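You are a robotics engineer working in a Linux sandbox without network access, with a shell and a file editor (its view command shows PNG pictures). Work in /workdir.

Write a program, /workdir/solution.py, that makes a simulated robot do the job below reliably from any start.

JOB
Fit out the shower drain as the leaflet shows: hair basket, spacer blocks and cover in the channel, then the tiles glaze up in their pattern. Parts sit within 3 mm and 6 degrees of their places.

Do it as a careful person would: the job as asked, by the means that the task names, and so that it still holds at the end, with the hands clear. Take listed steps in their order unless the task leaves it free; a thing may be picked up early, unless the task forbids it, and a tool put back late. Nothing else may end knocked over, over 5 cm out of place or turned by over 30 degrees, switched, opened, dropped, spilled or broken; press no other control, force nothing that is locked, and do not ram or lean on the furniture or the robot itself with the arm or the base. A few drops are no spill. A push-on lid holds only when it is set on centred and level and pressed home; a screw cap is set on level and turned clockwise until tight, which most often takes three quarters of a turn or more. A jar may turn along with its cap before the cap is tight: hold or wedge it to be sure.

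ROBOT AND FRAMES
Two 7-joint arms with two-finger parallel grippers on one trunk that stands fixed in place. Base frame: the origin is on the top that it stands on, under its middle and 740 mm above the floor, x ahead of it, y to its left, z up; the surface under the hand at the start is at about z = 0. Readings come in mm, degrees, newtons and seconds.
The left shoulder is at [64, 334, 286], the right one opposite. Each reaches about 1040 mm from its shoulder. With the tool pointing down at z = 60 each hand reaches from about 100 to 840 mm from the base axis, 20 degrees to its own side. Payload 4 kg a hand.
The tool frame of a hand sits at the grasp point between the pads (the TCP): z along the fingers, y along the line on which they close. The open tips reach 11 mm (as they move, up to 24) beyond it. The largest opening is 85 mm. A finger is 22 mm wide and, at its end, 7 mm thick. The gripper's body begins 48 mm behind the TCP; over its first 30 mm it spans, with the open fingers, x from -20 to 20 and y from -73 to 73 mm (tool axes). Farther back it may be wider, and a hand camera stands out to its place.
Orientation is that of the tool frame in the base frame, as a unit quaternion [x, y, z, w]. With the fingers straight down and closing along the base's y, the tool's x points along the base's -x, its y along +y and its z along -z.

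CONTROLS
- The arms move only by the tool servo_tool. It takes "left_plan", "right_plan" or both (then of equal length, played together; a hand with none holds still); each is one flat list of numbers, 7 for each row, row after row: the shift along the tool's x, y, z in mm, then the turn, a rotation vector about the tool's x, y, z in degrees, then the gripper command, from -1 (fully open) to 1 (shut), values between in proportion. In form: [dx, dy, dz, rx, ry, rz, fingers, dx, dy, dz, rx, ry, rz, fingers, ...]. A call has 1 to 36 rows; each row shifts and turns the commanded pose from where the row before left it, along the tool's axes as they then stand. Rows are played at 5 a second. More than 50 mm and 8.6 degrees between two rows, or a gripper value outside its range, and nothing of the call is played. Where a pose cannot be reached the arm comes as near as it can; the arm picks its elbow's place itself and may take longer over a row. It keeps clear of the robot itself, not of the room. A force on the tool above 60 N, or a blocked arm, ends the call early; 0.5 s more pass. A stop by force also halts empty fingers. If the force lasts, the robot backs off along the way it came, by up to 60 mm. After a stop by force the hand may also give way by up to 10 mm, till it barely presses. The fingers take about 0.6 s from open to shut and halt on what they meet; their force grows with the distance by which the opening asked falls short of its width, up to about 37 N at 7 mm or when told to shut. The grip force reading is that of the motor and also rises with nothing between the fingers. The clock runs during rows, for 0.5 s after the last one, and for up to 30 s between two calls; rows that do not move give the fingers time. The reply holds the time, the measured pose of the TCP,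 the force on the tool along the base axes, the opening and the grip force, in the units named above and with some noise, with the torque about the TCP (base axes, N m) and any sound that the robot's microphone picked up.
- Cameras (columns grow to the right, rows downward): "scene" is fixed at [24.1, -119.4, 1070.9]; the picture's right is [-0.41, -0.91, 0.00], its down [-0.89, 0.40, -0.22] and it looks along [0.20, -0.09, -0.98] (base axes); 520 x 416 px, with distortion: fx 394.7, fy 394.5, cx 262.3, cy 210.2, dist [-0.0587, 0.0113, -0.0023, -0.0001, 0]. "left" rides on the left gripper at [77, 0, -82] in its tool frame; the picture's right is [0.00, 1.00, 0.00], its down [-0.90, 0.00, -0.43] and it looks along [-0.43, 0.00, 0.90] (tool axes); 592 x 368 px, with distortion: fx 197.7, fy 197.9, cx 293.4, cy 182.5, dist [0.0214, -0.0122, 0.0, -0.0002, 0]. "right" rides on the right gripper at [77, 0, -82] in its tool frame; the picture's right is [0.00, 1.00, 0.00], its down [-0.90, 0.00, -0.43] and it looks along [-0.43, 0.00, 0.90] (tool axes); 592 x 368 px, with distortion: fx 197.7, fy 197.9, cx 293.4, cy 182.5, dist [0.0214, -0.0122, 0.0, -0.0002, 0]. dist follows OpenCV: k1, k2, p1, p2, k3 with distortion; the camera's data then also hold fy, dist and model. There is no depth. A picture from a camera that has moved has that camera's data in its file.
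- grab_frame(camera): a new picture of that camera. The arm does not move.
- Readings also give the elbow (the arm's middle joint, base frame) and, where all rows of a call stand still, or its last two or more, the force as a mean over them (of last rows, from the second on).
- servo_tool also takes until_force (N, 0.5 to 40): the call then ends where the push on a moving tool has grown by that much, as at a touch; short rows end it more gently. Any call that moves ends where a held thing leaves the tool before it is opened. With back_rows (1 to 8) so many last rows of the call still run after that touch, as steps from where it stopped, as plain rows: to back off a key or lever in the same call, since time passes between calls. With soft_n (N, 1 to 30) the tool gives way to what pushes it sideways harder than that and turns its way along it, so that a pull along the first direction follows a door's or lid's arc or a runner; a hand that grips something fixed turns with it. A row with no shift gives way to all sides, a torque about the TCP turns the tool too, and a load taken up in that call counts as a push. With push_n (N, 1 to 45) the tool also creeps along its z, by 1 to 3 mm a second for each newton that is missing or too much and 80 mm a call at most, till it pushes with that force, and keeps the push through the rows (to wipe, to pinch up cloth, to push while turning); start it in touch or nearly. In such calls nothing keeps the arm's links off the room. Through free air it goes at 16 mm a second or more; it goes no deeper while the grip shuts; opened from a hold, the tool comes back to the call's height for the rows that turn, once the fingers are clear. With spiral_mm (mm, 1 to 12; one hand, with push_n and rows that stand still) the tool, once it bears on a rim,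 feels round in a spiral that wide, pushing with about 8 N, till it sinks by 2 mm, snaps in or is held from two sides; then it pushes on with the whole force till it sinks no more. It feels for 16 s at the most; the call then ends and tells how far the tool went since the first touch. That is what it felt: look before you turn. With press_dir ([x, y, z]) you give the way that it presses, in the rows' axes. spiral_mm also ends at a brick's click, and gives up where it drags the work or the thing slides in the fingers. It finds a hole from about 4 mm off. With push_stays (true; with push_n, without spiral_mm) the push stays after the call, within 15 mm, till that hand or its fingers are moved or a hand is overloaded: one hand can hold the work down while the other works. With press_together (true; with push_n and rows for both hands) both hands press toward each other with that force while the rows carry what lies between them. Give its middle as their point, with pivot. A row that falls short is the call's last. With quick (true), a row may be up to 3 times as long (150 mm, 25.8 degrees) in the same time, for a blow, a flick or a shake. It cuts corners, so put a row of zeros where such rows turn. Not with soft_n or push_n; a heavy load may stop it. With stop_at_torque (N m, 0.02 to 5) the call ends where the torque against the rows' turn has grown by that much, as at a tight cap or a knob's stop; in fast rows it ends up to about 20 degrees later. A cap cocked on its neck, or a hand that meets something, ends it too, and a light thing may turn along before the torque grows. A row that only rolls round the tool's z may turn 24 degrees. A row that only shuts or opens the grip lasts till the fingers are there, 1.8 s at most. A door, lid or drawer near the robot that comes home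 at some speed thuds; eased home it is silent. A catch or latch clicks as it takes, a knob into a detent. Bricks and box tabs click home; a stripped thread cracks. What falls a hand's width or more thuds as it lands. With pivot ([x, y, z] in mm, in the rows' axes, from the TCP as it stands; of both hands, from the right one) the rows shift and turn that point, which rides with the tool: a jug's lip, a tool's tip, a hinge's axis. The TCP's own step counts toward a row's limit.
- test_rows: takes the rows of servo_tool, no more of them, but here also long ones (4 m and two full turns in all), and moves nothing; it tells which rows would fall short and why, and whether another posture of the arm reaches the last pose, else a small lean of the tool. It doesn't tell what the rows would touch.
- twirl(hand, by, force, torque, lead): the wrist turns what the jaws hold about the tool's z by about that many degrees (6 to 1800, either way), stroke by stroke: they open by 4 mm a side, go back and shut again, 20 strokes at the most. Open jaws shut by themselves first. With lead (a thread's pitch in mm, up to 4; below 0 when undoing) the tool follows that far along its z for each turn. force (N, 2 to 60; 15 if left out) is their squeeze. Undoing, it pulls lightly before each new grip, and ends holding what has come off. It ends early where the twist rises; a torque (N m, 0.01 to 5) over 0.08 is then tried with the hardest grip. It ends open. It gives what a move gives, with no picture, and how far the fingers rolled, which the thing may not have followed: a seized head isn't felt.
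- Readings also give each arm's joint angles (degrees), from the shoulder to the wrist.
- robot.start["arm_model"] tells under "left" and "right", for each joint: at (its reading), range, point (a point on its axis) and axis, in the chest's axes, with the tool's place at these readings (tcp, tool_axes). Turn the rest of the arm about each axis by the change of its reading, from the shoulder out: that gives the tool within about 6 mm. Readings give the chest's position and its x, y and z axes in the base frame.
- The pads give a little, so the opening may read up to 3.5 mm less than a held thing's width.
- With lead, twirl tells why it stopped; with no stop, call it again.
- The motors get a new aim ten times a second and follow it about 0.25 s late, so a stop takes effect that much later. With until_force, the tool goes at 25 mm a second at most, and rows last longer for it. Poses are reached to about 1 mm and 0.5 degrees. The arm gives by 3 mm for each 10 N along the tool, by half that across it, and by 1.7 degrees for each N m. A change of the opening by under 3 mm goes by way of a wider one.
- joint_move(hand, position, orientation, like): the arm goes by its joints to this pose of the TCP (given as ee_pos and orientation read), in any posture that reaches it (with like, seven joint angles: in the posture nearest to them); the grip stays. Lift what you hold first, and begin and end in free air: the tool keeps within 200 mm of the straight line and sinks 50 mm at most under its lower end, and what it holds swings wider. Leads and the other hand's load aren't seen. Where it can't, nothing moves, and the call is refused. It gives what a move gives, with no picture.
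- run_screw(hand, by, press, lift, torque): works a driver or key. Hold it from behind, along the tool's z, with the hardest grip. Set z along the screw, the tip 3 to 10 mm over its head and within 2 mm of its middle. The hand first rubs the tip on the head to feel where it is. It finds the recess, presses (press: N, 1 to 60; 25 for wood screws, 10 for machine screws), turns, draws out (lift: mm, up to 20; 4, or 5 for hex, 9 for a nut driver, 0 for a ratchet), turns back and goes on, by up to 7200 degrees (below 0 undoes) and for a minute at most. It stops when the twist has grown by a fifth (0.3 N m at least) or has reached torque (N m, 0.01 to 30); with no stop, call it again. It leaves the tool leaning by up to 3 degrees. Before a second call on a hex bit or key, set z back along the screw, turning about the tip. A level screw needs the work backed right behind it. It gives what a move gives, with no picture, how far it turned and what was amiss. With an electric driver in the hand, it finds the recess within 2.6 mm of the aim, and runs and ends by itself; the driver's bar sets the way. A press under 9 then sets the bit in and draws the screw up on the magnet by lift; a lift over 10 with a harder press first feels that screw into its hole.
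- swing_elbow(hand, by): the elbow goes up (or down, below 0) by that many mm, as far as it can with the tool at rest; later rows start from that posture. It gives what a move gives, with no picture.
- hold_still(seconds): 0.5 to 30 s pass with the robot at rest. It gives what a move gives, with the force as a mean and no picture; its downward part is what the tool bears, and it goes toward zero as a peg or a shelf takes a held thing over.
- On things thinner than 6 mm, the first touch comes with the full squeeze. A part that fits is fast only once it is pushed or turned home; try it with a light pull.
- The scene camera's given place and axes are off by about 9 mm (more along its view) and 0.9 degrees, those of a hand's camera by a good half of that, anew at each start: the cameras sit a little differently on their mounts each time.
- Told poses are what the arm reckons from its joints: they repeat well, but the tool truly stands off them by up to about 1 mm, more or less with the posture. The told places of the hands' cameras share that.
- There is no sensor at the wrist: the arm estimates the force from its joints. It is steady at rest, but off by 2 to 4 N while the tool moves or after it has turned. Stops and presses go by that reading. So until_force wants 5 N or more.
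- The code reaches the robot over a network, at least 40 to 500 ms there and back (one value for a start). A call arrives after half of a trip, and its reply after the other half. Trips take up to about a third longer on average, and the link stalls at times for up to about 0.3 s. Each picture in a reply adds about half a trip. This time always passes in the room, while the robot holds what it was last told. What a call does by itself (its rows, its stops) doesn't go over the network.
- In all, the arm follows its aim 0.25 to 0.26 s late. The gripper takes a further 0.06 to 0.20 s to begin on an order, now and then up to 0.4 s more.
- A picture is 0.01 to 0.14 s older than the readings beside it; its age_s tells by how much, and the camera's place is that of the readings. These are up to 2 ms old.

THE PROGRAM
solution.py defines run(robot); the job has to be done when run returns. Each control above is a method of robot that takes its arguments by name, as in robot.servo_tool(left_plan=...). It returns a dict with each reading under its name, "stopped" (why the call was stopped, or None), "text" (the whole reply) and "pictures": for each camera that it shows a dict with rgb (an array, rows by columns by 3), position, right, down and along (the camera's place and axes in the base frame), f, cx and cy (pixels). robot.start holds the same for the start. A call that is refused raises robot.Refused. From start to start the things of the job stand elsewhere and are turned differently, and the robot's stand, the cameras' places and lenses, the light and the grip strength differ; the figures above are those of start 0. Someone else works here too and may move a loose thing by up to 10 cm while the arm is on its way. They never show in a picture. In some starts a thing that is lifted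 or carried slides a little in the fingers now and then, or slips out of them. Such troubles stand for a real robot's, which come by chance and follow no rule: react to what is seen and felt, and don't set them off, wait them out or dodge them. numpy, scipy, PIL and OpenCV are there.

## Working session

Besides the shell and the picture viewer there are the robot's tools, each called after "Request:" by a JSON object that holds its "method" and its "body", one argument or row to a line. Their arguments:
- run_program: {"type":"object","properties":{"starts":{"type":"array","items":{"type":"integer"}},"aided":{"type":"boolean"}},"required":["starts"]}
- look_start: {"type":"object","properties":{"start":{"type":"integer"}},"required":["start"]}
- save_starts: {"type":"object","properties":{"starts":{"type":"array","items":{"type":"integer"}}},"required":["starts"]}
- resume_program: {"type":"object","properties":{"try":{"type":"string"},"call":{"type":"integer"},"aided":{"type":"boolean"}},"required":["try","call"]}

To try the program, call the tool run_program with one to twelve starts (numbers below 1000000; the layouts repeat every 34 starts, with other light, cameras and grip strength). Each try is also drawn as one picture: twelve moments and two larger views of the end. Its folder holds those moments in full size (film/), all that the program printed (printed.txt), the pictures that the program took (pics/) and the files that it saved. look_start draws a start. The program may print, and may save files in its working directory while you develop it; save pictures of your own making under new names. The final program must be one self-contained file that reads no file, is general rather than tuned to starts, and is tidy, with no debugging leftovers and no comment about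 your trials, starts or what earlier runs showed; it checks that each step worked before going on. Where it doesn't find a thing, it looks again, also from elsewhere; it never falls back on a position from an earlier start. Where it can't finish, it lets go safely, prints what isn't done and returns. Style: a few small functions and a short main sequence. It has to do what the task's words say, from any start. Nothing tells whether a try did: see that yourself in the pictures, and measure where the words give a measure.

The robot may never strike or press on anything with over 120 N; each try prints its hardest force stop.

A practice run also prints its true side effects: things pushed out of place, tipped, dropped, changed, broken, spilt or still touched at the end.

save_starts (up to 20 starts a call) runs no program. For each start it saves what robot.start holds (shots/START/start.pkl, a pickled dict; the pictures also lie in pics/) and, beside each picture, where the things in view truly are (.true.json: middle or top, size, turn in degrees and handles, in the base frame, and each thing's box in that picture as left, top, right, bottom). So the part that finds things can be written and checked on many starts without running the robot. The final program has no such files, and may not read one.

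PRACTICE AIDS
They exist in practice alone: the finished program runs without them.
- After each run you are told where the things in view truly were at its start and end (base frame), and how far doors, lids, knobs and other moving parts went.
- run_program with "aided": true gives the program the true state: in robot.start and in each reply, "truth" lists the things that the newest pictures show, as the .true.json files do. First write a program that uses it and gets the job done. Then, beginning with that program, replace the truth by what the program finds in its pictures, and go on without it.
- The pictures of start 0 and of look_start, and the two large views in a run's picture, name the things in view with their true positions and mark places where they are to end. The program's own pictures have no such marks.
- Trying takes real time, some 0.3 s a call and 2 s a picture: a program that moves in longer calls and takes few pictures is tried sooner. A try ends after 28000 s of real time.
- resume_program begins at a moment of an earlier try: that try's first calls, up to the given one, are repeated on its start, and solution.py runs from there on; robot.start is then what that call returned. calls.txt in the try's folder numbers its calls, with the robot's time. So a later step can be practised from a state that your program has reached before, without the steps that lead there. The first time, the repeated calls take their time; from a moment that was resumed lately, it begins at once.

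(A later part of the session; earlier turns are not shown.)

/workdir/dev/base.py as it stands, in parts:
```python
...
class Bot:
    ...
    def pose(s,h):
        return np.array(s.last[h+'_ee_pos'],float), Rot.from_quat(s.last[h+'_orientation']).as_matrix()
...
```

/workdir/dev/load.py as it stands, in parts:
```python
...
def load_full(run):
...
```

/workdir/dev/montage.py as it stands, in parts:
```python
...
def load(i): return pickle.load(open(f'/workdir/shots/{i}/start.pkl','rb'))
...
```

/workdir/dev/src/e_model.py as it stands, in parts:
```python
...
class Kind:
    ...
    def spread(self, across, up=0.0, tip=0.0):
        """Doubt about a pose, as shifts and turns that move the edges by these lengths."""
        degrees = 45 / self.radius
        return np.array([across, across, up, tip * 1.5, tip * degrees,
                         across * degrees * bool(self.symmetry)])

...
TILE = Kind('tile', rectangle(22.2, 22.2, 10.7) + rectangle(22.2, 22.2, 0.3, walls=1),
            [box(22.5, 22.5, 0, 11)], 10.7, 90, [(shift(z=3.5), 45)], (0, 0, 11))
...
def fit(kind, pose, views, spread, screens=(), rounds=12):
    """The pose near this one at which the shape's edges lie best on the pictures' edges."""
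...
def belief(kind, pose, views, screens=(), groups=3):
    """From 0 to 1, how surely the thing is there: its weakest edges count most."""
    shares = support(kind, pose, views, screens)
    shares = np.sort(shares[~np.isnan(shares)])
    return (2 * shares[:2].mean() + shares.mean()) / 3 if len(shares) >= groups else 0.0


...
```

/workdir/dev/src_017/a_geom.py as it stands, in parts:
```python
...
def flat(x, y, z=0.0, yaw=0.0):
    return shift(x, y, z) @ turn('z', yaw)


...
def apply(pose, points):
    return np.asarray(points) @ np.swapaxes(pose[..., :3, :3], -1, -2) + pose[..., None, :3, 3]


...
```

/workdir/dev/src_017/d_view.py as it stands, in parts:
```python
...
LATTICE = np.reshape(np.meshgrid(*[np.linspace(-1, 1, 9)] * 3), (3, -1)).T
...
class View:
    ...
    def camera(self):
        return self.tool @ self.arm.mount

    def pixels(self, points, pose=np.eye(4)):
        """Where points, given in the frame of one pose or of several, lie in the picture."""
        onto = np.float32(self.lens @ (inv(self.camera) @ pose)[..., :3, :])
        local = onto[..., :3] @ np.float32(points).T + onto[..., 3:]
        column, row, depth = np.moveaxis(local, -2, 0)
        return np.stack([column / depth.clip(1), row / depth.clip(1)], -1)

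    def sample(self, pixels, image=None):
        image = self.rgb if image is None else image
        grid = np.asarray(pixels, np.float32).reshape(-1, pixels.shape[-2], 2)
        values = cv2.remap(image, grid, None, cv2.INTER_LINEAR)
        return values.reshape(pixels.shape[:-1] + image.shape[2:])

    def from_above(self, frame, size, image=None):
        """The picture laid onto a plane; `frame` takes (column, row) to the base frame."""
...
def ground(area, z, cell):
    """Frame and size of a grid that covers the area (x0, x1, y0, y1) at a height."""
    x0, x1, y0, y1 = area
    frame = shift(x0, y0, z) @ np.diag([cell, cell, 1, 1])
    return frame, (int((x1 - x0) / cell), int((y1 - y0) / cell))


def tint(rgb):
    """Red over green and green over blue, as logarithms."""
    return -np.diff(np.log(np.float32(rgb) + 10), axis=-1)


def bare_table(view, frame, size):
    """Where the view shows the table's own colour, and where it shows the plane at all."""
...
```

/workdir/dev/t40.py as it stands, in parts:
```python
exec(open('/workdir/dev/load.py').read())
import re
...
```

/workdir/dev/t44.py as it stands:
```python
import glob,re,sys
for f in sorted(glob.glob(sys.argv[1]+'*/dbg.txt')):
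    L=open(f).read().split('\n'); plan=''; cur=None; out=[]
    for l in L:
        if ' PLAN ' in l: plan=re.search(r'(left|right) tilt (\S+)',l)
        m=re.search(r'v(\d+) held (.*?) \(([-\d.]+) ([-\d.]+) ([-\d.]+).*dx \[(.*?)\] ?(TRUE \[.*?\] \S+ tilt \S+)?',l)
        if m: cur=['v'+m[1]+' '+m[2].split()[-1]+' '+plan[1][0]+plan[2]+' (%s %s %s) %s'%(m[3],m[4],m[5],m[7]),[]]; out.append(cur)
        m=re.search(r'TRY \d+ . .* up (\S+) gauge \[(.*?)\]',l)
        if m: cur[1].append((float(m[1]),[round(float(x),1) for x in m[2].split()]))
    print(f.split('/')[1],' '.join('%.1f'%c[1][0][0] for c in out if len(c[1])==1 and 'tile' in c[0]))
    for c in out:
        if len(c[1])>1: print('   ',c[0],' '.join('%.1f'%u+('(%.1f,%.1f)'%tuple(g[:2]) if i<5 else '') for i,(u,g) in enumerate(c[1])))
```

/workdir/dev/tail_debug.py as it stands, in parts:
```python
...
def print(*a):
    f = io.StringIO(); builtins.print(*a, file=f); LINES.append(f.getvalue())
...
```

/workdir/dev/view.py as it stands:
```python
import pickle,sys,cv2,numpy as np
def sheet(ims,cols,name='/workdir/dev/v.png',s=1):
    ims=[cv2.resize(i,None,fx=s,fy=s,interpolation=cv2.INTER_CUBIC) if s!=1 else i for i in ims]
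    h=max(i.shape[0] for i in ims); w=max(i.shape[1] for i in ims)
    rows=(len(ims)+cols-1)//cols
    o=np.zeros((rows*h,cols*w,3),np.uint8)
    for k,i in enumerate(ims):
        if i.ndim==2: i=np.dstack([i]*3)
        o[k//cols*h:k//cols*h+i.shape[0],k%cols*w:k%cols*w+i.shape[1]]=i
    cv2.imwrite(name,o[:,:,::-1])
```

Request:
{"method": "run_program", "body": {
  "starts": [433,403,480,570,611,633,659,213,249,286],
  "aided": true
}}

```text
start 433: the program ran to its end; ended at 682 s after 279 calls; force stops 0; side effects: none; picture: runs/018_start433/film.png
truly, at the start (base frame, mm): hair basket middle [25.0, -147.0, 23.0], turned 50.0 degrees; spacer block middle [112.0, -100.0, 7.0], turned 158.0 degrees; spacer block middle [211.0, -212.0, 7.0], turned -59.0 degrees; drain cover middle [413.0, -403.0, 4.0], turned -85.0 degrees; blue mosaic tile middle [314.0, -108.0, 6.0], turned -92.0 degrees; white mosaic tile middle [267.0, 35.0, 6.0], turned -19.0 degrees; green mosaic tile middle [292.0, -36.0, 6.0], turned 180.0 degrees; green mosaic tile middle [162.0, -370.0, 6.0], turned 5.0 degrees; white mosaic tile middle [427.0, -191.0, 6.0], turned 155.0 degrees; blue mosaic tile middle [390.0, 19.0, 6.0], turned 20.0 degrees; drain leaflet middle [591.0, -308.0, 133.0], turned -88.0 degrees; chrome trim ring middle [425.0, 147.0, 17.0], turned -90.0 degrees; furred jet nozzle middle [340.0, 112.0, 18.0], turned -90.0 degrees; jet leaflet middle [594.0, 237.0, 133.0], turned -90.0 degrees; white jet nozzle middle [260.0, 112.0, 18.0], turned -90.0 degrees; retainer nut middle [410.0, 237.0, 11.0], turned -90.0 degrees
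truly, at the end (base frame, mm): hair basket middle [357.0, -359.0, 29.0], turned 105.0 degrees; spacer block middle [292.0, -291.0, 53.0], turned 93.0 degrees; spacer block middle [410.0, -508.0, 15.0], turned -100.0 degrees; drain cover middle [413.0, -403.0, 4.0], turned -85.0 degrees; blue mosaic tile middle [314.0, -108.0, 6.0], turned -92.0 degrees; white mosaic tile middle [267.0, 35.0, 6.0], turned -19.0 degrees; green mosaic tile middle [292.0, -36.0, 6.0], turned 180.0 degrees; green mosaic tile middle [162.0, -370.0, 6.0], turned 5.0 degrees; white mosaic tile middle [427.0, -191.0, 6.0], turned 155.0 degrees; drain leaflet middle [591.0, -308.0, 133.0], turned -88.0 degrees; white jet nozzle middle [260.0, 112.0, 18.0], turned -90.0 degrees
channel (295.6 -383.4 0.0 | -90.1) views 47 t  681.3

start 403: the program ran to its end; ended at 736 s after 325 calls; force stops 0; side effects: none; picture: runs/018_start403/film.png
truly, at the start (base frame, mm): hair basket middle [52.0, -88.0, 23.0], turned 88.0 degrees; spacer block middle [290.0, -159.0, 7.0], turned 91.0 degrees; spacer block middle [156.0, -391.0, 7.0], turned -23.0 degrees; drain cover middle [450.0, -401.0, 4.0], turned -93.0 degrees; blue mosaic tile middle [129.0, -253.0, 6.0], turned 65.0 degrees; white mosaic tile middle [301.0, 41.0, 6.0], turned 37.0 degrees; green mosaic tile middle [363.0, -124.0, 6.0], turned 7.0 degrees; green mosaic tile middle [402.0, 33.0, 6.0], turned -45.0 degrees; white mosaic tile middle [201.0, -162.0, 6.0], turned 140.0 degrees; blue mosaic tile middle [512.0, -57.0, 6.0], turned -5.0 degrees; drain leaflet middle [596.0, -344.0, 133.0], turned -90.0 degrees; jet leaflet middle [594.0, 237.0, 133.0], turned -90.0 degrees; chrome trim ring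 middle [425.0, 147.0, 17.0], turned -90.0 degrees; furred jet nozzle middle [340.0, 112.0, 18.0], turned -90.0 degrees; retainer nut middle [410.0, 237.0, 11.0], turned -90.0 degrees; white jet nozzle middle [260.0, 112.0, 18.0], turned -90.0 degrees
truly, at the end (base frame, mm): hair basket middle [286.0, -381.0, 53.0], turned -56.0 degrees; spacer block middle [209.0, 1.0, 7.0], turned -169.0 degrees; spacer block middle [429.0, -473.0, 15.0], turned -75.0 degrees; drain cover middle [450.0, -401.0, 4.0], turned -93.0 degrees; blue mosaic tile middle [129.0, -253.0, 6.0], turned 65.0 degrees; white mosaic tile middle [301.0, 41.0, 6.0], turned 37.0 degrees; green mosaic tile middle [363.0, -124.0, 6.0], turned 7.0 degrees; green mosaic tile middle [402.0, 33.0, 6.0], turned -45.0 degrees; white mosaic tile middle [201.0, -162.0, 6.0], turned 140.0 degrees; blue mosaic tile middle [512.0, -57.0, 6.0], turned -5.0 degrees; white jet nozzle middle [260.0, 112.0, 18.0], turned -90.0 degrees; furred jet nozzle middle [340.0, 112.0, 18.0], turned -90.0 degrees; chrome trim ring middle [425.0, 147.0, 17.0], turned -90.0 degrees; retainer nut middle [410.0, 237.0, 11.0], turned -90.0 degrees; seat ring middle [410.0, 307.0, 5.0], turned -90.0 degrees; red scrap tray middle [290.0, 389.0, 13.0], turned -90.0 degrees
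 733.1 TROUBLE the orange spacer block is not where it was
channel (295.0 -383.1 0.0 | -90.0) views 59 t  735.9

start 480: the program ran to its end; ended at 497 s after 206 calls; force stops 0; side effects: none; picture: runs/018_start480/film.png
truly, at the start (base frame, mm): hair basket middle [285.0, -223.0, 23.0], turned -164.0 degrees; spacer block middle [342.0, -150.0, 7.0], turned 88.0 degrees; spacer block middle [40.0, -225.0, 7.0], turned 97.0 degrees; drain cover middle [408.0, -441.0, 4.0], turned -96.0 degrees; blue mosaic tile middle [345.0, -55.0, 6.0], turned 32.0 degrees; white mosaic tile middle [170.0, -331.0, 6.0], turned -70.0 degrees; green mosaic tile middle [219.0, -138.0, 6.0], turned 142.0 degrees; green mosaic tile middle [143.0, -496.0, 6.0], turned 64.0 degrees; white mosaic tile middle [381.0, -241.0, 6.0], turned 152.0 degrees; blue mosaic tile middle [451.0, -161.0, 6.0], turned 8.0 degrees; drain leaflet middle [569.0, -427.0, 133.0], turned -90.0 degrees; jet leaflet middle [594.0, 137.0, 133.0], turned -90.0 degrees; chrome trim ring middle [425.0, 47.0, 17.0], turned -90.0 degrees; furred jet nozzle middle [340.0, 12.0, 18.0], turned -90.0 degrees; retainer nut middle [410.0, 137.0, 11.0], turned -90.0 degrees; white jet nozzle middle [260.0, 12.0, 18.0], turned -90.0 degrees
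truly, at the end (base frame, mm): hair basket middle [274.0, -165.0, 21.0], turned 133.0 degrees; spacer block middle [307.0, -385.0, 63.0], turned 93.0 degrees; spacer block middle [395.0, -640.0, 7.0], turned -64.0 degrees; drain cover middle [408.0, -441.0, 4.0], turned -96.0 degrees; blue mosaic tile middle [345.0, -55.0, 6.0], turned 32.0 degrees; white mosaic tile middle [170.0, -331.0, 6.0], turned -70.0 degrees; green mosaic tile middle [219.0, -138.0, 6.0], turned 142.0 degrees; green mosaic tile middle [143.0, -496.0, 6.0], turned 64.0 degrees; white mosaic tile middle [381.0, -241.0, 6.0], turned 152.0 degrees; blue mosaic tile middle [451.0, -161.0, 6.0], turned 8.0 degrees; drain leaflet middle [569.0, -427.0, 133.0], turned -90.0 degrees; seat ring middle [410.0, 207.0, 5.0], turned -90.0 degrees; retainer nut middle [410.0, 137.0, 11.0], turned -90.0 degrees; jet leaflet middle [594.0, 137.0, 133.0], turned -90.0 degrees; furred jet nozzle middle [340.0, 12.0, 18.0], turned -90.0 degrees
 250.2 TROUBLE the hair basket is not where it was
channel (294.5 -483.4 0.0 | -90.1) views 40 t  496.7

start 570: the program ran to its end; ended at 409 s after 157 calls; force stops 0; side effects: none; picture: runs/018_start570/film.png
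truly, at the start (base frame, mm): hair basket middle [390.0, -140.0, 23.0], turned -165.0 degrees; spacer block middle [17.0, -198.0, 7.0], turned 176.0 degrees; spacer block middle [200.0, -375.0, 7.0], turned -2.0 degrees; drain cover middle [414.0, -473.0, 4.0], turned 102.0 degrees; blue mosaic tile middle [255.0, -169.0, 6.0], turned -46.0 degrees; white mosaic tile middle [145.0, -291.0, 6.0], turned 88.0 degrees; green mosaic tile middle [378.0, -55.0, 6.0], turned 28.0 degrees; green mosaic tile middle [306.0, -243.0, 6.0], turned 84.0 degrees; white mosaic tile middle [448.0, -234.0, 6.0], turned -21.0 degrees; blue mosaic tile middle [466.0, -113.0, 6.0], turned -175.0 degrees; drain leaflet middle [597.0, -411.0, 133.0], turned -90.0 degrees; jet leaflet middle [594.0, 137.0, 133.0], turned -90.0 degrees; chrome trim ring middle [425.0, 47.0, 17.0], turned -90.0 degrees; furred jet nozzle middle [340.0, 12.0, 18.0], turned -90.0 degrees; retainer nut middle [410.0, 137.0, 11.0], turned -90.0 degrees; white jet nozzle middle [260.0, 12.0, 18.0], turned -90.0 degrees
truly, at the end (base frame, mm): hair basket middle [334.0, -185.0, 23.0], turned -176.0 degrees; spacer block middle [259.0, -429.0, 70.0], turned 49.0 degrees; spacer block middle [152.0, -600.0, 7.0], turned -144.0 degrees; drain cover middle [414.0, -473.0, 4.0], turned 102.0 degrees; blue mosaic tile middle [255.0, -169.0, 6.0], turned -46.0 degrees; white mosaic tile middle [145.0, -291.0, 6.0], turned 88.0 degrees; green mosaic tile middle [378.0, -55.0, 6.0], turned 28.0 degrees; green mosaic tile middle [306.0, -243.0, 6.0], turned 84.0 degrees; white mosaic tile middle [448.0, -234.0, 6.0], turned -21.0 degrees; blue mosaic tile middle [466.0, -113.0, 6.0], turned -175.0 degrees; drain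 leaflet middle [597.0, -411.0, 133.0], turned -90.0 degrees; red scrap tray middle [290.0, 289.0, 13.0], turned -90.0 degrees; seat ring middle [410.0, 207.0, 5.0], turned -90.0 degrees; retainer nut middle [410.0, 137.0, 11.0], turned -90.0 degrees; jet leaflet middle [594.0, 137.0, 133.0], turned -90.0 degrees; white jet nozzle middle [260.0, 12.0, 18.0], turned -90.0 degrees
 143.2 TROUBLE the hair basket is not where it was
channel (294.5 -483.3 0.0 | -90.2) views 33 t  408.3

start 611: the program ran to its end; ended at 1121 s after 479 calls; force stops 0; side effects: none; picture: runs/018_start611/film.png
truly, at the start (base frame, mm): hair basket middle [282.0, 39.0, 23.0], turned 96.0 degrees; spacer block middle [66.0, -166.0, 7.0], turned -31.0 degrees; spacer block middle [471.0, -237.0, 7.0], turned -175.0 degrees; drain cover middle [400.0, -404.0, 4.0], turned -93.0 degrees; blue mosaic tile middle [360.0, 4.0, 6.0], turned -162.0 degrees; white mosaic tile middle [130.0, -58.0, 6.0], turned -102.0 degrees; green mosaic tile middle [401.0, -203.0, 6.0], turned 74.0 degrees; green mosaic tile middle [301.0, -129.0, 6.0], turned 161.0 degrees; white mosaic tile middle [159.0, -323.0, 6.0], turned 79.0 degrees; blue mosaic tile middle [441.0, -44.0, 6.0], turned 6.0 degrees; chrome trim ring middle [425.0, 147.0, 17.0], turned -90.0 degrees; furred jet nozzle middle [340.0, 112.0, 18.0], turned -90.0 degrees; jet leaflet middle [594.0, 237.0, 133.0], turned -90.0 degrees; drain leaflet middle [594.0, -293.0, 133.0], turned -90.0 degrees; white jet nozzle middle [260.0, 112.0, 18.0], turned -90.0 degrees; retainer nut middle [410.0, 237.0, 11.0], turned -90.0 degrees
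truly, at the end (base frame, mm): spacer block middle [296.0, -274.0, 53.0], turned -90.0 degrees; spacer block middle [295.0, -493.0, 53.0], turned 90.0 degrees; drain cover middle [295.0, -383.0, 64.0], turned 90.0 degrees; blue mosaic tile middle [374.0, -413.0, 6.0], turned 131.0 degrees; white mosaic tile middle [268.0, -136.0, 6.0], turned 145.0 degrees; green mosaic tile middle [302.0, -343.0, 73.0], turned -14.0 degrees; green mosaic tile middle [306.0, -293.0, 79.0], turned 4.0 degrees; white mosaic tile middle [159.0, -323.0, 6.0], turned 79.0 degrees; blue mosaic tile middle [441.0, -44.0, 6.0], turned 6.0 degrees; drain leaflet middle [594.0, -293.0, 133.0], turned -90.0 degrees; retainer nut middle [410.0, 237.0, 11.0], turned -90.0 degrees; seat ring middle [410.0, 307.0, 5.0], turned -90.0 degrees; red scrap tray middle [290.0, 389.0, 13.0], turned -90.0 degrees; jet leaflet middle [594.0, 237.0, 133.0], turned -90.0 degrees; chrome trim ring middle [425.0, 147.0, 17.0], turned -90.0 degrees; furred jet nozzle middle [340.0, 112.0, 18.0], turned -90.0 degrees
 250.4 TROUBLE the orange spacer block is not where it was
 853.9 TROUBLE no hand can bring the white tile
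 992.6 TROUBLE no hand can bring the blue tile
channel (295.2 -383.2 0.0 | -90.0) views 80 t 1120.2

start 633: the program ran to its end; ended at 1400 s after 624 calls; force stops 0; side effects: none; picture: runs/018_start633/film.png
truly, at the start (base frame, mm): hair basket middle [121.0, -179.0, 23.0], turned -8.0 degrees; spacer block middle [212.0, -127.0, 7.0], turned 19.0 degrees; spacer block middle [205.0, -438.0, 7.0], turned 142.0 degrees; drain cover middle [413.0, -358.0, 4.0], turned -87.0 degrees; blue mosaic tile middle [105.0, 17.0, 6.0], turned 129.0 degrees; white mosaic tile middle [307.0, 8.0, 6.0], turned 66.0 degrees; green mosaic tile middle [445.0, -95.0, 6.0], turned -111.0 degrees; green mosaic tile middle [333.0, -120.0, 6.0], turned -101.0 degrees; white mosaic tile middle [524.0, -77.0, 6.0], turned -120.0 degrees; blue mosaic tile middle [405.0, -22.0, 6.0], turned -10.0 degrees; drain leaflet middle [577.0, -370.0, 133.0], turned -92.0 degrees; chrome trim ring middle [425.0, 147.0, 17.0], turned -90.0 degrees; furred jet nozzle middle [340.0, 112.0, 18.0], turned -90.0 degrees; jet leaflet middle [594.0, 237.0, 133.0], turned -90.0 degrees; white jet nozzle middle [260.0, 112.0, 18.0], turned -90.0 degrees; retainer nut middle [410.0, 237.0, 11.0], turned -90.0 degrees
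truly, at the end (base frame, mm): hair basket middle [295.0, -384.0, 35.0], turned -8.0 degrees; spacer block middle [296.0, -274.0, 53.0], turned -90.0 degrees; drain cover middle [295.0, -384.0, 64.0], turned -90.0 degrees; blue mosaic tile middle [432.0, -281.0, 6.0], turned -180.0 degrees; white mosaic tile middle [316.0, -333.0, 74.0], turned -98.0 degrees; green mosaic tile middle [470.0, -77.0, 6.0], turned -110.0 degrees; green mosaic tile middle [375.0, -114.0, 6.0], turned -97.0 degrees; white mosaic tile middle [235.0, -423.0, 13.0], turned -172.0 degrees; blue mosaic tile middle [376.0, -16.0, 6.0], turned -12.0 degrees; drain leaflet middle [577.0, -370.0, 133.0], turned -92.0 degrees; furred jet nozzle middle [340.0, 112.0, 18.0], turned -90.0 degrees; retainer nut middle [410.0, 237.0, 11.0], turned -90.0 degrees; red scrap tray middle [290.0, 389.0, 13.0], turned -90.0 degrees; jet leaflet middle [594.0, 237.0, 133.0], turned -90.0 degrees; chrome trim ring middle [425.0, 147.0, 17.0], turned -90.0 degrees; white jet nozzle middle [260.0, 112.0, 18.0], turned -90.0 degrees
channel (295.3 -382.6 0.0 | -89.9) views 106 t 1399.5

start 659: the program ran to its end; ended at 523 s after 190 calls; force stops 0; side effects: none; picture: runs/018_start659/film.png
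truly, at the start (base frame, mm): hair basket middle [88.0, -167.0, 23.0], turned 104.0 degrees; spacer block middle [181.0, -219.0, 7.0], turned -76.0 degrees; spacer block middle [202.0, -574.0, 7.0], turned -44.0 degrees; drain cover middle [425.0, -547.0, 4.0], turned 90.0 degrees; blue mosaic tile middle [390.0, -171.0, 6.0], turned 8.0 degrees; white mosaic tile middle [84.0, -83.0, 6.0], turned 10.0 degrees; green mosaic tile middle [433.0, -296.0, 6.0], turned 45.0 degrees; green mosaic tile middle [205.0, -290.0, 6.0], turned 13.0 degrees; white mosaic tile middle [398.0, -78.0, 6.0], turned 18.0 degrees; blue mosaic tile middle [313.0, -242.0, 6.0], turned 55.0 degrees; drain leaflet middle [588.0, -426.0, 133.0], turned -91.0 degrees; furred jet nozzle middle [340.0, 12.0, 18.0], turned -90.0 degrees; chrome trim ring middle [425.0, 47.0, 17.0], turned -90.0 degrees; white jet nozzle middle [260.0, 12.0, 18.0], turned -90.0 degrees; jet leaflet middle [594.0, 137.0, 133.0], turned -90.0 degrees; retainer nut middle [410.0, 137.0, 11.0], turned -90.0 degrees
truly, at the end (base frame, mm): hair basket middle [298.0, -482.0, 42.0], turned 165.0 degrees; spacer block middle [416.0, -467.0, 14.0], turned -177.0 degrees; drain cover middle [425.0, -547.0, 4.0], turned 90.0 degrees; blue mosaic tile middle [390.0, -171.0, 6.0], turned 8.0 degrees; white mosaic tile middle [84.0, -83.0, 6.0], turned 10.0 degrees; green mosaic tile middle [433.0, -296.0, 6.0], turned 45.0 degrees; green mosaic tile middle [205.0, -290.0, 6.0], turned 13.0 degrees; white mosaic tile middle [398.0, -78.0, 6.0], turned 18.0 degrees; blue mosaic tile middle [313.0, -242.0, 6.0], turned 55.0 degrees; drain leaflet middle [588.0, -426.0, 133.0], turned -91.0 degrees; red scrap tray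 middle [290.0, 289.0, 13.0], turned -90.0 degrees; seat ring middle [410.0, 207.0, 5.0], turned -90.0 degrees; retainer nut middle [410.0, 137.0, 11.0], turned -90.0 degrees; jet leaflet middle [594.0, 137.0, 133.0], turned -90.0 degrees
channel (294.8 -483.0 0.0 | -90.1) views 35 t  521.8

start 213: the program ran to its end; ended at 1248 s after 576 calls; force stops 0; side effects: none; picture: runs/018_start213/film.png
truly, at the start (base frame, mm): hair basket middle [387.0, -212.0, 23.0], turned 101.0 degrees; spacer block middle [156.0, -254.0, 7.0], turned -74.0 degrees; spacer block middle [228.0, -186.0, 7.0], turned 169.0 degrees; drain cover middle [391.0, -402.0, 4.0], turned -88.0 degrees; blue mosaic tile middle [366.0, -139.0, 6.0], turned 118.0 degrees; white mosaic tile middle [158.0, -399.0, 6.0], turned 44.0 degrees; green mosaic tile middle [268.0, -39.0, 6.0], turned -118.0 degrees; green mosaic tile middle [382.0, -50.0, 6.0], turned 80.0 degrees; white mosaic tile middle [148.0, -101.0, 6.0], turned -62.0 degrees; blue mosaic tile middle [107.0, 30.0, 6.0], turned 165.0 degrees; drain leaflet middle [570.0, -209.0, 133.0], turned -94.0 degrees; furred jet nozzle middle [340.0, 112.0, 18.0], turned -90.0 degrees; chrome trim ring middle [425.0, 147.0, 17.0], turned -90.0 degrees; white jet nozzle middle [260.0, 112.0, 18.0], turned -90.0 degrees; jet leaflet middle [594.0, 237.0, 133.0], turned -90.0 degrees; tall trim bell middle [370.0, -905.0, 18.0], turned -90.0 degrees
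truly, at the end (base frame, mm): hair basket middle [296.0, -383.0, 35.0], turned 71.0 degrees; spacer block middle [296.0, -494.0, 53.0], turned 90.0 degrees; spacer block middle [296.0, -274.0, 53.0], turned -90.0 degrees; drain cover middle [296.0, -383.0, 64.0], turned -90.0 degrees; blue mosaic tile middle [202.0, -571.0, 6.0], turned -2.0 degrees; white mosaic tile middle [214.0, -285.0, 6.0], turned 127.0 degrees; green mosaic tile middle [388.0, -406.0, 6.0], turned -28.0 degrees; green mosaic tile middle [126.0, -321.0, 6.0], turned -135.0 degrees; white mosaic tile middle [367.0, -200.0, 12.0], turned 140.0 degrees; blue mosaic tile middle [446.0, -495.0, 6.0], turned -134.0 degrees; tall trim bell middle [370.0, -905.0, 18.0], turned -90.0 degrees; retainer nut middle [410.0, 237.0, 11.0], turned -90.0 degrees; seat ring middle [410.0, 307.0, 5.0], turned -90.0 degrees; red scrap tray middle [290.0, 389.0, 13.0], turned -90.0 degrees; jet leaflet middle [594.0, 237.0, 133.0], turned -90.0 degrees; chrome trim ring middle [425.0, 147.0, 17.0], turned -90.0 degrees
channel (295.0 -383.0 0.0 | -90.0) views 98 t 1248.1

start 249: the program ran to its end; ended at 470 s after 200 calls; force stops 0; side effects: none; picture: runs/018_start249/film.png
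truly, at the start (base frame, mm): hair basket middle [205.0, -83.0, 23.0], turned 154.0 degrees; spacer block middle [377.0, -152.0, 7.0], turned 82.0 degrees; spacer block middle [174.0, -168.0, 7.0], turned -173.0 degrees; drain cover middle [391.0, -361.0, 4.0], turned 91.0 degrees; blue mosaic tile middle [379.0, 47.0, 6.0], turned 140.0 degrees; white mosaic tile middle [208.0, 6.0, 6.0], turned -5.0 degrees; green mosaic tile middle [396.0, -94.0, 6.0], turned -171.0 degrees; green mosaic tile middle [320.0, -77.0, 6.0], turned -22.0 degrees; white mosaic tile middle [91.0, -126.0, 6.0], turned 84.0 degrees; blue mosaic tile middle [554.0, -31.0, 6.0], turned -48.0 degrees; drain leaflet middle [545.0, -360.0, 133.0], turned -89.0 degrees; chrome trim ring middle [425.0, 147.0, 17.0], turned -90.0 degrees; furred jet nozzle middle [340.0, 112.0, 18.0], turned -90.0 degrees; jet leaflet middle [594.0, 237.0, 133.0], turned -90.0 degrees; white jet nozzle middle [260.0, 112.0, 18.0], turned -90.0 degrees; retainer nut middle [410.0, 237.0, 11.0], turned -90.0 degrees
truly, at the end (base frame, mm): hair basket middle [435.0, -406.0, 21.0], turned 3.0 degrees; spacer block middle [281.0, -262.0, 63.0], turned 95.0 degrees; spacer block middle [401.0, -488.0, 15.0], turned 18.0 degrees; drain cover middle [391.0, -361.0, 4.0], turned 91.0 degrees; blue mosaic tile middle [379.0, 47.0, 6.0], turned 140.0 degrees; white mosaic tile middle [208.0, 6.0, 6.0], turned -5.0 degrees; green mosaic tile middle [396.0, -94.0, 6.0], turned -171.0 degrees; green mosaic tile middle [320.0, -77.0, 6.0], turned -22.0 degrees; white mosaic tile middle [91.0, -126.0, 6.0], turned 84.0 degrees; blue mosaic tile middle [554.0, -31.0, 6.0], turned -48.0 degrees; drain leaflet middle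 [545.0, -360.0, 133.0], turned -89.0 degrees
channel (294.1 -381.7 0.0 | -89.8) views 35 t  469.3

start 286: the program ran to its end; ended at 327 s after 152 calls; force stops 0; side effects: none; picture: runs/018_start286/film.png
truly, at the start (base frame, mm): hair basket middle [-3.0, -161.0, 23.0], turned 144.0 degrees; spacer block middle [243.0, 20.0, 7.0], turned 19.0 degrees; spacer block middle [354.0, -103.0, 7.0], turned -2.0 degrees; drain cover middle [290.0, -260.0, 4.0], turned -90.0 degrees; blue mosaic tile middle [355.0, 124.0, 6.0], turned 141.0 degrees; white mosaic tile middle [29.0, 128.0, 6.0], turned 148.0 degrees; green mosaic tile middle [339.0, -10.0, 6.0], turned 22.0 degrees; green mosaic tile middle [165.0, 44.0, 6.0], turned 39.0 degrees; white mosaic tile middle [226.0, 200.0, 6.0], turned -9.0 degrees; blue mosaic tile middle [260.0, 99.0, 6.0], turned -37.0 degrees; drain leaflet middle [496.0, -139.0, 133.0], turned -90.0 degrees; jet leaflet middle [494.0, 387.0, 133.0], turned -90.0 degrees; chrome trim ring middle [325.0, 297.0, 17.0], turned -90.0 degrees; furred jet nozzle middle [240.0, 262.0, 18.0], turned -90.0 degrees; retainer nut middle [310.0, 387.0, 11.0], turned -90.0 degrees; white jet nozzle middle [160.0, 262.0, 18.0], turned -90.0 degrees
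truly, at the end (base frame, mm): hair basket middle [141.0, -228.0, 20.0], turned 78.0 degrees; spacer block middle [193.0, -316.0, 53.0], turned 111.0 degrees; spacer block middle [379.0, -161.0, 7.0], turned 1.0 degrees; drain cover middle [290.0, -260.0, 4.0], turned -90.0 degrees; blue mosaic tile middle [355.0, 124.0, 6.0], turned 141.0 degrees; white mosaic tile middle [29.0, 128.0, 6.0], turned 148.0 degrees; green mosaic tile middle [339.0, -10.0, 6.0], turned 22.0 degrees; green mosaic tile middle [165.0, 44.0, 6.0], turned 39.0 degrees; white mosaic tile middle [226.0, 200.0, 6.0], turned -9.0 degrees; blue mosaic tile middle [260.0, 99.0, 6.0], turned -37.0 degrees; drain leaflet middle [496.0, -139.0, 133.0], turned -90.0 degrees; tall trim bell middle [270.0, -755.0, 18.0], turned -90.0 degrees; furred jet nozzle middle [240.0, 262.0, 18.0], turned -90.0 degrees; chrome trim ring middle [325.0, 297.0, 17.0], turned -90.0 degrees; white jet nozzle middle [160.0, 262.0, 18.0], turned -90.0 degrees; base ring middle [270.0, -845.0, 4.0], turned -90.0 degrees
 324.0 TROUBLE the orange spacer block is not where it was
channel (194.9 -232.8 0.0 | -89.9) views 29 t  327.3
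```

```bash
cd /workdir; for f in runs/018*/dbg.txt; do echo ${f:14:4}; grep -h 'DROP\|CRASH' $f | sed 's/array//; s/orange //; s/^ *[0-9.]* DROP//' | tr -s ' '; done; python3 dev/t44.py runs/018 | grep -v '^018_start[0-9]* $' | cut -c1-200
```

```text
213/
 green tile [32. 31.] v 52 (([23., 93.]), 6.0, 'tilt', 180, [0.0, 11.0])
 green tile [-32. -62.] v 60 (([ -62., -169.]), 6.0, 'tilt', 180, [0.0, 11.0])
 white tile [-96. -26.] v 68 (([-98., -81.]), 6.0, 'tilt', 0, [0.0, 11.0])
 white tile [-160. 38.] v 76 (([-183., 72.]), 12.0, 'tilt', 163, [0.0, 23.0])
 blue tile [96. 49.] v 84 (([112., 151.]), 6.0, 'tilt', 180, [0.0, 11.0])
 blue tile [160. -56.] v 92 (([188., -93.]), 6.0, 'tilt', 180, [0.0, 11.0])
249/
 hair basket [44. 50.] v 13 (([ 25., 141.]), 21.0, 'tilt', 90, [-7.0, 48.0])
 spacer block [118. 35.] v 21 (([107., 107.]), 15.0, 'tilt', 178, [7.0, 23.0])
 spacer block [-102. -29.] v 29 (([-120., -13.]), 63.0, 'tilt', 21, [46.0, 80.0])
286/
 hair basket [ 34. -51.] v 13 (([ -5., -54.]), 20.0, 'tilt', 90, [-9.0, 49.0])
 spacer block [87. 30.] v 21 (([83., -2.]), 53.0, 'tilt', 180, [46.0, 60.0])
403/
 hair basket plain v 13 (([-335., -21.]), 23.0, 'tilt', 0, [0.0, 47.0])
 hair basket [ 3. 31.] v 21 (([-2., -9.]), 53.0, 'tilt', 76, [23.0, 83.0])
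 spacer block [143. 47.] v 36 (([ 90., 134.]), 15.0, 'tilt', 7, [4.0, 25.0])
 spacer block plain v 44 (([-367., -104.]), 7.0, 'tilt', 0, [0.0, 14.0])
 spacer block [-150. -22.] v 52 (([-367., -104.]), 7.0, 'tilt', 0, [0.0, 14.0])
433/
 hair basket [ 38. -57.] v 13 (([ 43., -171.]), 23.0, 'tilt', 0, [0.0, 47.0])
 hair basket [-13. 46.] v 21 (([-25., 61.]), 29.0, 'tilt', 39, [-5.0, 64.0])
 spacer block [134. 29.] v 33 (([124., 115.]), 15.0, 'tilt', 178, [7.0, 23.0])
 spacer block [-92. -13.] v 41 (([-92., -4.]), 53.0, 'tilt', 0, [46.0, 60.0])
480/
 hair basket plain v 13 (([-260., -10.]), 23.0, 'tilt', 0, [0.0, 47.0])
 spacer block [123. 25.] v 26 (([156., 101.]), 7.0, 'tilt', 180, [0.0, 14.0])
 spacer block [-98. 45.] v 34 (([-98., 12.]), 63.0, 'tilt', 20, [46.0, 80.0])
570/
 spacer block [148. -60.] v 19 (([ 117., -142.]), 7.0, 'tilt', 180, [0.0, 14.0])
 spacer block [-72. -38.] v 27 (([-54., -36.]), 70.0, 'tilt', 0, [63.0, 77.0])
611/
 green tile [-32. 19.] v 50 (([-40., 7.]), 73.0, 'tilt', 2, [67.0, 80.0])
 green tile [-96. 13.] v 58 (([-90., 11.]), 79.0, 'tilt', 12, [68.0, 89.0])
 white tile [-160. -15.] v 66 (([-247., -27.]), 6.0, 'tilt', 180, [0.0, 11.0])
 blue tile [32. 32.] v 74 (([30., 79.]), 6.0, 'tilt', 180, [0.0, 11.0])
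633/
 green tile [96. 16.] v 60 (([-303., 180.]), 11.0, 'tilt', 15, [0.0, 23.0])
 green tile [-160. 49.] v 68 (([-268., 80.]), 6.0, 'tilt', 180, [0.0, 11.0])
 white tile [ 32. -53.] v 76 (([ 40., -60.]), 13.0, 'tilt', 162, [0.0, 26.0])
 white tile [-32. 17.] v 84 (([-50., 21.]), 74.0, 'tilt', 3, [67.0, 81.0])
 blue tile [160. -46.] v 92 (([-366., 81.]), 6.0, 'tilt', 0, [0.0, 11.0])
 blue tile [-96. 38.] v 100 (([-101., 137.]), 6.0, 'tilt', 180, [0.0, 11.0])
659/
 hair basket [ -0. -26.] v 13 (([-1., 3.]), 42.0, 'tilt', 153, [9.0, 75.0])
 spacer block [147. 14.] v 21 (([129., 7.]), 62.0, 'tilt', 19, [46.0, 78.0])
 spacer block [-75. 60.] v 29 (([-16., 121.]), 14.0, 'tilt', 0, [7.0, 21.0])
```

```bash
cd /workdir; cat > dev/t45.py <<'E'
exec(open('/workdir/dev/load.py').read())
ims=[]
for a in sys.argv[1:]:
    st,vs=a.split(':'); arms,V=load_full('018_start'+st); D=pickle.load(open(f'/workdir/runs/018_start{st}/drops.pkl','rb'))
    for v0 in vs.split(','):
        d=[d for d in D if d['views'][0]==int(v0)][0]
        for k in (d['views'][0],d['views'][1],d['views'][1]+1):
            v=V[k]; p=np.int32(v.pixels(np.array([d['truth']['centre']]))[0]); r=int(75/np.linalg.norm(v.camera[:3,3]-d['truth']['centre'])*396)
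            im=cv2.getRectSubPix(v.rgb,(2*r,2*r),tuple(map(float,p)))[::-1,::-1]; im=cv2.resize(im,(210,210),interpolation=cv2.INTER_CUBIC); cv2.putText(im,f'{st}:{k}',(3,14),0,.45,(255,0,255),1); ims.append(im)
sheet(ims,6)
E
python3 dev/t45.py 213:52,76,84 633:76 249:13,21 286:13 403:21 433:21 659:13
```

```text
(no output)
```

View /workdir/dev/v.png

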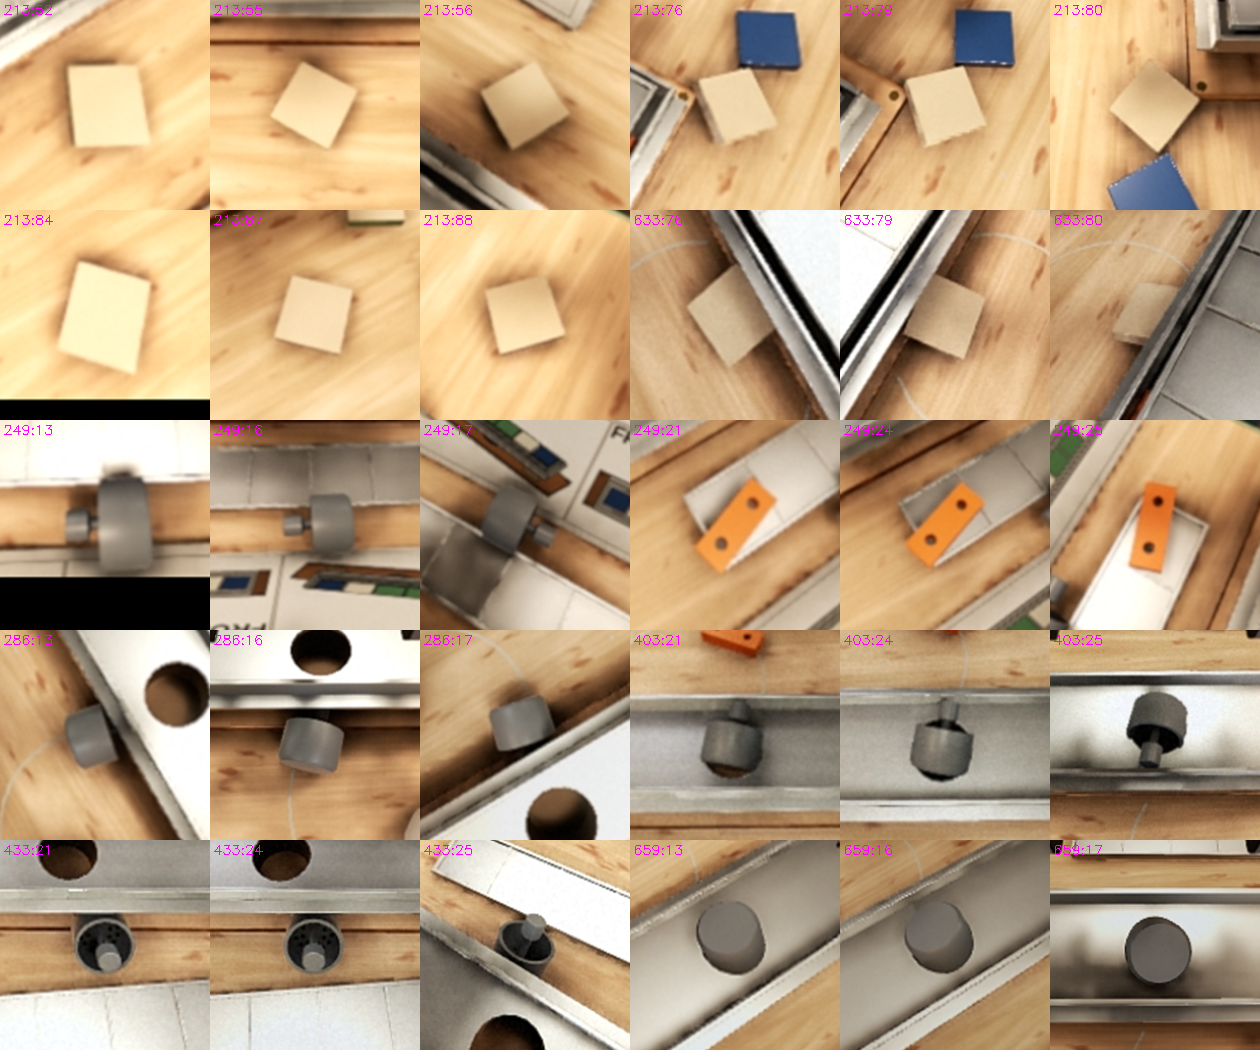

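```bash
cd /workdir
cat > dev/t46.py <<'E'
exec(open('/workdir/dev/load.py').read())
def tints(kind,pose,views,screens=()):
    points = apply(pose, LATTICE[::4] * kind.body[0].half * (0.65, 0.65, 0) + (0, 0, kind.level)); o=[]
    for view in views:
        pixels = view.pixels(points); keep = view.sample(pixels, view.open) > 0
        if keep.mean() > 0.5:
            c=np.median(view.sample(pixels)[keep], 0)
            frame,size=ground((pose[0,3]-250,pose[0,3]+250,pose[1,3]-250,pose[1,3]+250),0,4); b,_=bare_table(view,frame,size)
            t=np.median(view.from_above(frame,size)[b],0) if b.any() else c
            o.append((c,tint(c),tint(t)))
    return o
for run in sys.argv[1:]:
    arms,V=load_full(run); print(run)
    things=V[12].entry['things']
    for k,c,p in things:
        if c=='white':
            o=tints(TILE,p,V[:11]); c,t,tt=min(o,key=lambda e:e[0].sum()); print('  white',c,t,'table',tt)
    if run.startswith('018'):
      for d in pickle.load(open(f'/workdir/runs/{run}/drops.pkl','rb')):
        t=d['truth']
        if d['kind']=='tile' and t and t['tilt']==180:
            vs=V[d['views'][0]:d['views'][1]]; best=max((fit(TILE,flat(*t['centre'][:2],0,y),vs,TILE.spread(1.5)) for y in (t['yaw'],-t['yaw'])),key=lambda p:belief(TILE,p,vs))
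            near=V[d['views'][1]:d['views'][2]]
            c,ti,tt=min(tints(TILE,best,vs+near),key=lambda e:e[0].sum()); print('  back ',c,ti,'table',tt,'belief %.2f %.2f'%(belief(TILE,best,vs),belief(TILE,best,near)))
E
python3 dev/t46.py 018_start213 018_start633 018_start611 017_start102 017_start50 017_start175 017_start316 017_start530 017_start1001 017_start1038 017_start1075 017_start1112 017_start1149 017_start1186 017_start1223 | tr -s ' ' | awk '/^0/{printf "\n%s",$0;next}{printf " |%s",$0}' | sed 's/\.\]/]/g; s/\. / /g' | cut -c1-900
```

```text
018_start213 | white [234 222 201] [0.05 0.09] table [0.21 0.36] | white [245 237 223] [0.03 0.06] table [0.18 0.33] | back [213 180 131] [0.16 0.3 ] table [0.17 0.32] belief 0.82 0.91 | back [174 136 96] [0.23 0.32] table [0.18 0.32] belief 0.76 0.79 | back [224 190 139] [0.16 0.29] table [0.17 0.32] belief 0.83 0.81 | back [247 220 178] [0.11 0.2 ] table [0.2 0.35] belief 0.83 0.86
018_start633 | white [211 196 182] [0.07 0.07] table [0.25 0.32] | white [208 202 190] [0.03 0.06] table [0.21 0.31] | back [196 172 136] [0.12 0.22] table [0.22 0.32] belief 0.84 0.90 | back [201 172 132] [0.15 0.25] table [0.23 0.33] belief 0.93 0.91
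018_start611 | white [219 205 180] [0.06 0.12] table [0.2 0.35] | white [212 200 185] [0.06 0.07] table [0.22 0.35] | back [198 171 133] [0.14 0.24] table [0.22 0.36] belief 0.77 0.90 | back [196 164 117] [0.17 0.31] table [0.18 0.35] belief 0.89 0.90
017_start102 | white [228 221 194] [0.03 0.12] table [0.18 0.41] | white [227 225 199] [0.01 0.12] table [0.17 0.39]
017_start50 | white [229 227 219] [0.01 0.03] table [0.17 0.27] | white [228 226 220] [0.01 0.03] table [0.18 0.27]
017_start175 | white [208 192 172] [0.08 0.1 ] table [0.26 0.35] | white [234 220 204] [0.06 0.07] table [0.24 0.32]
017_start316 | white [211 203 188] [0.04 0.07] table [0.18 0.31] | white [232 223 206] [0.04 0.08] table [0.18 0.31]
017_start530 | white [223 214 199] [0.04 0.07] table [0.24 0.37] | white [224 213 196] [0.05 0.08] table [0.24 0.36]
017_start1001 | white [203 191 173] [0.06 0.09] table [0.27 0.38] | white [206 194 178] [0.06 0.08] table [0.24 0.37]
017_start1038 | white [240 219 199] [0.09 0.09] table [0.29 0.39] | white [214 193 171] [0.1 0.11] table [0.28 0.37]
017_start1075 | white [239 227 210] [0.05 0.07] table [0.18 0.3 ] | white [245 240 225] [0.02 0.06] table [0.18 0.32]
017_start1112 | white [234 230 218] [0.02 0.05] table [0.18 0.33] | white [215 209 193] [0.03 0.08] table [0.17 0.33]
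017_start1149 | white [235 225 215] [0.04 0.04] table [0.21 0.28] | white [201 189 175] [0.06 0.07] table [0.2 0.28]
017_start1186 | white [241 225 208] [0.07 0.08] table [0.25 0.34] | white [252 235 217] [0.07 0.08] table [0.25 0.35]
017_start1223 | white [219 206 187] [0.06 0.09] table [0.22 0.38] | white [224 200 169] [0.11 0.16] table [0.25 0.39]
```

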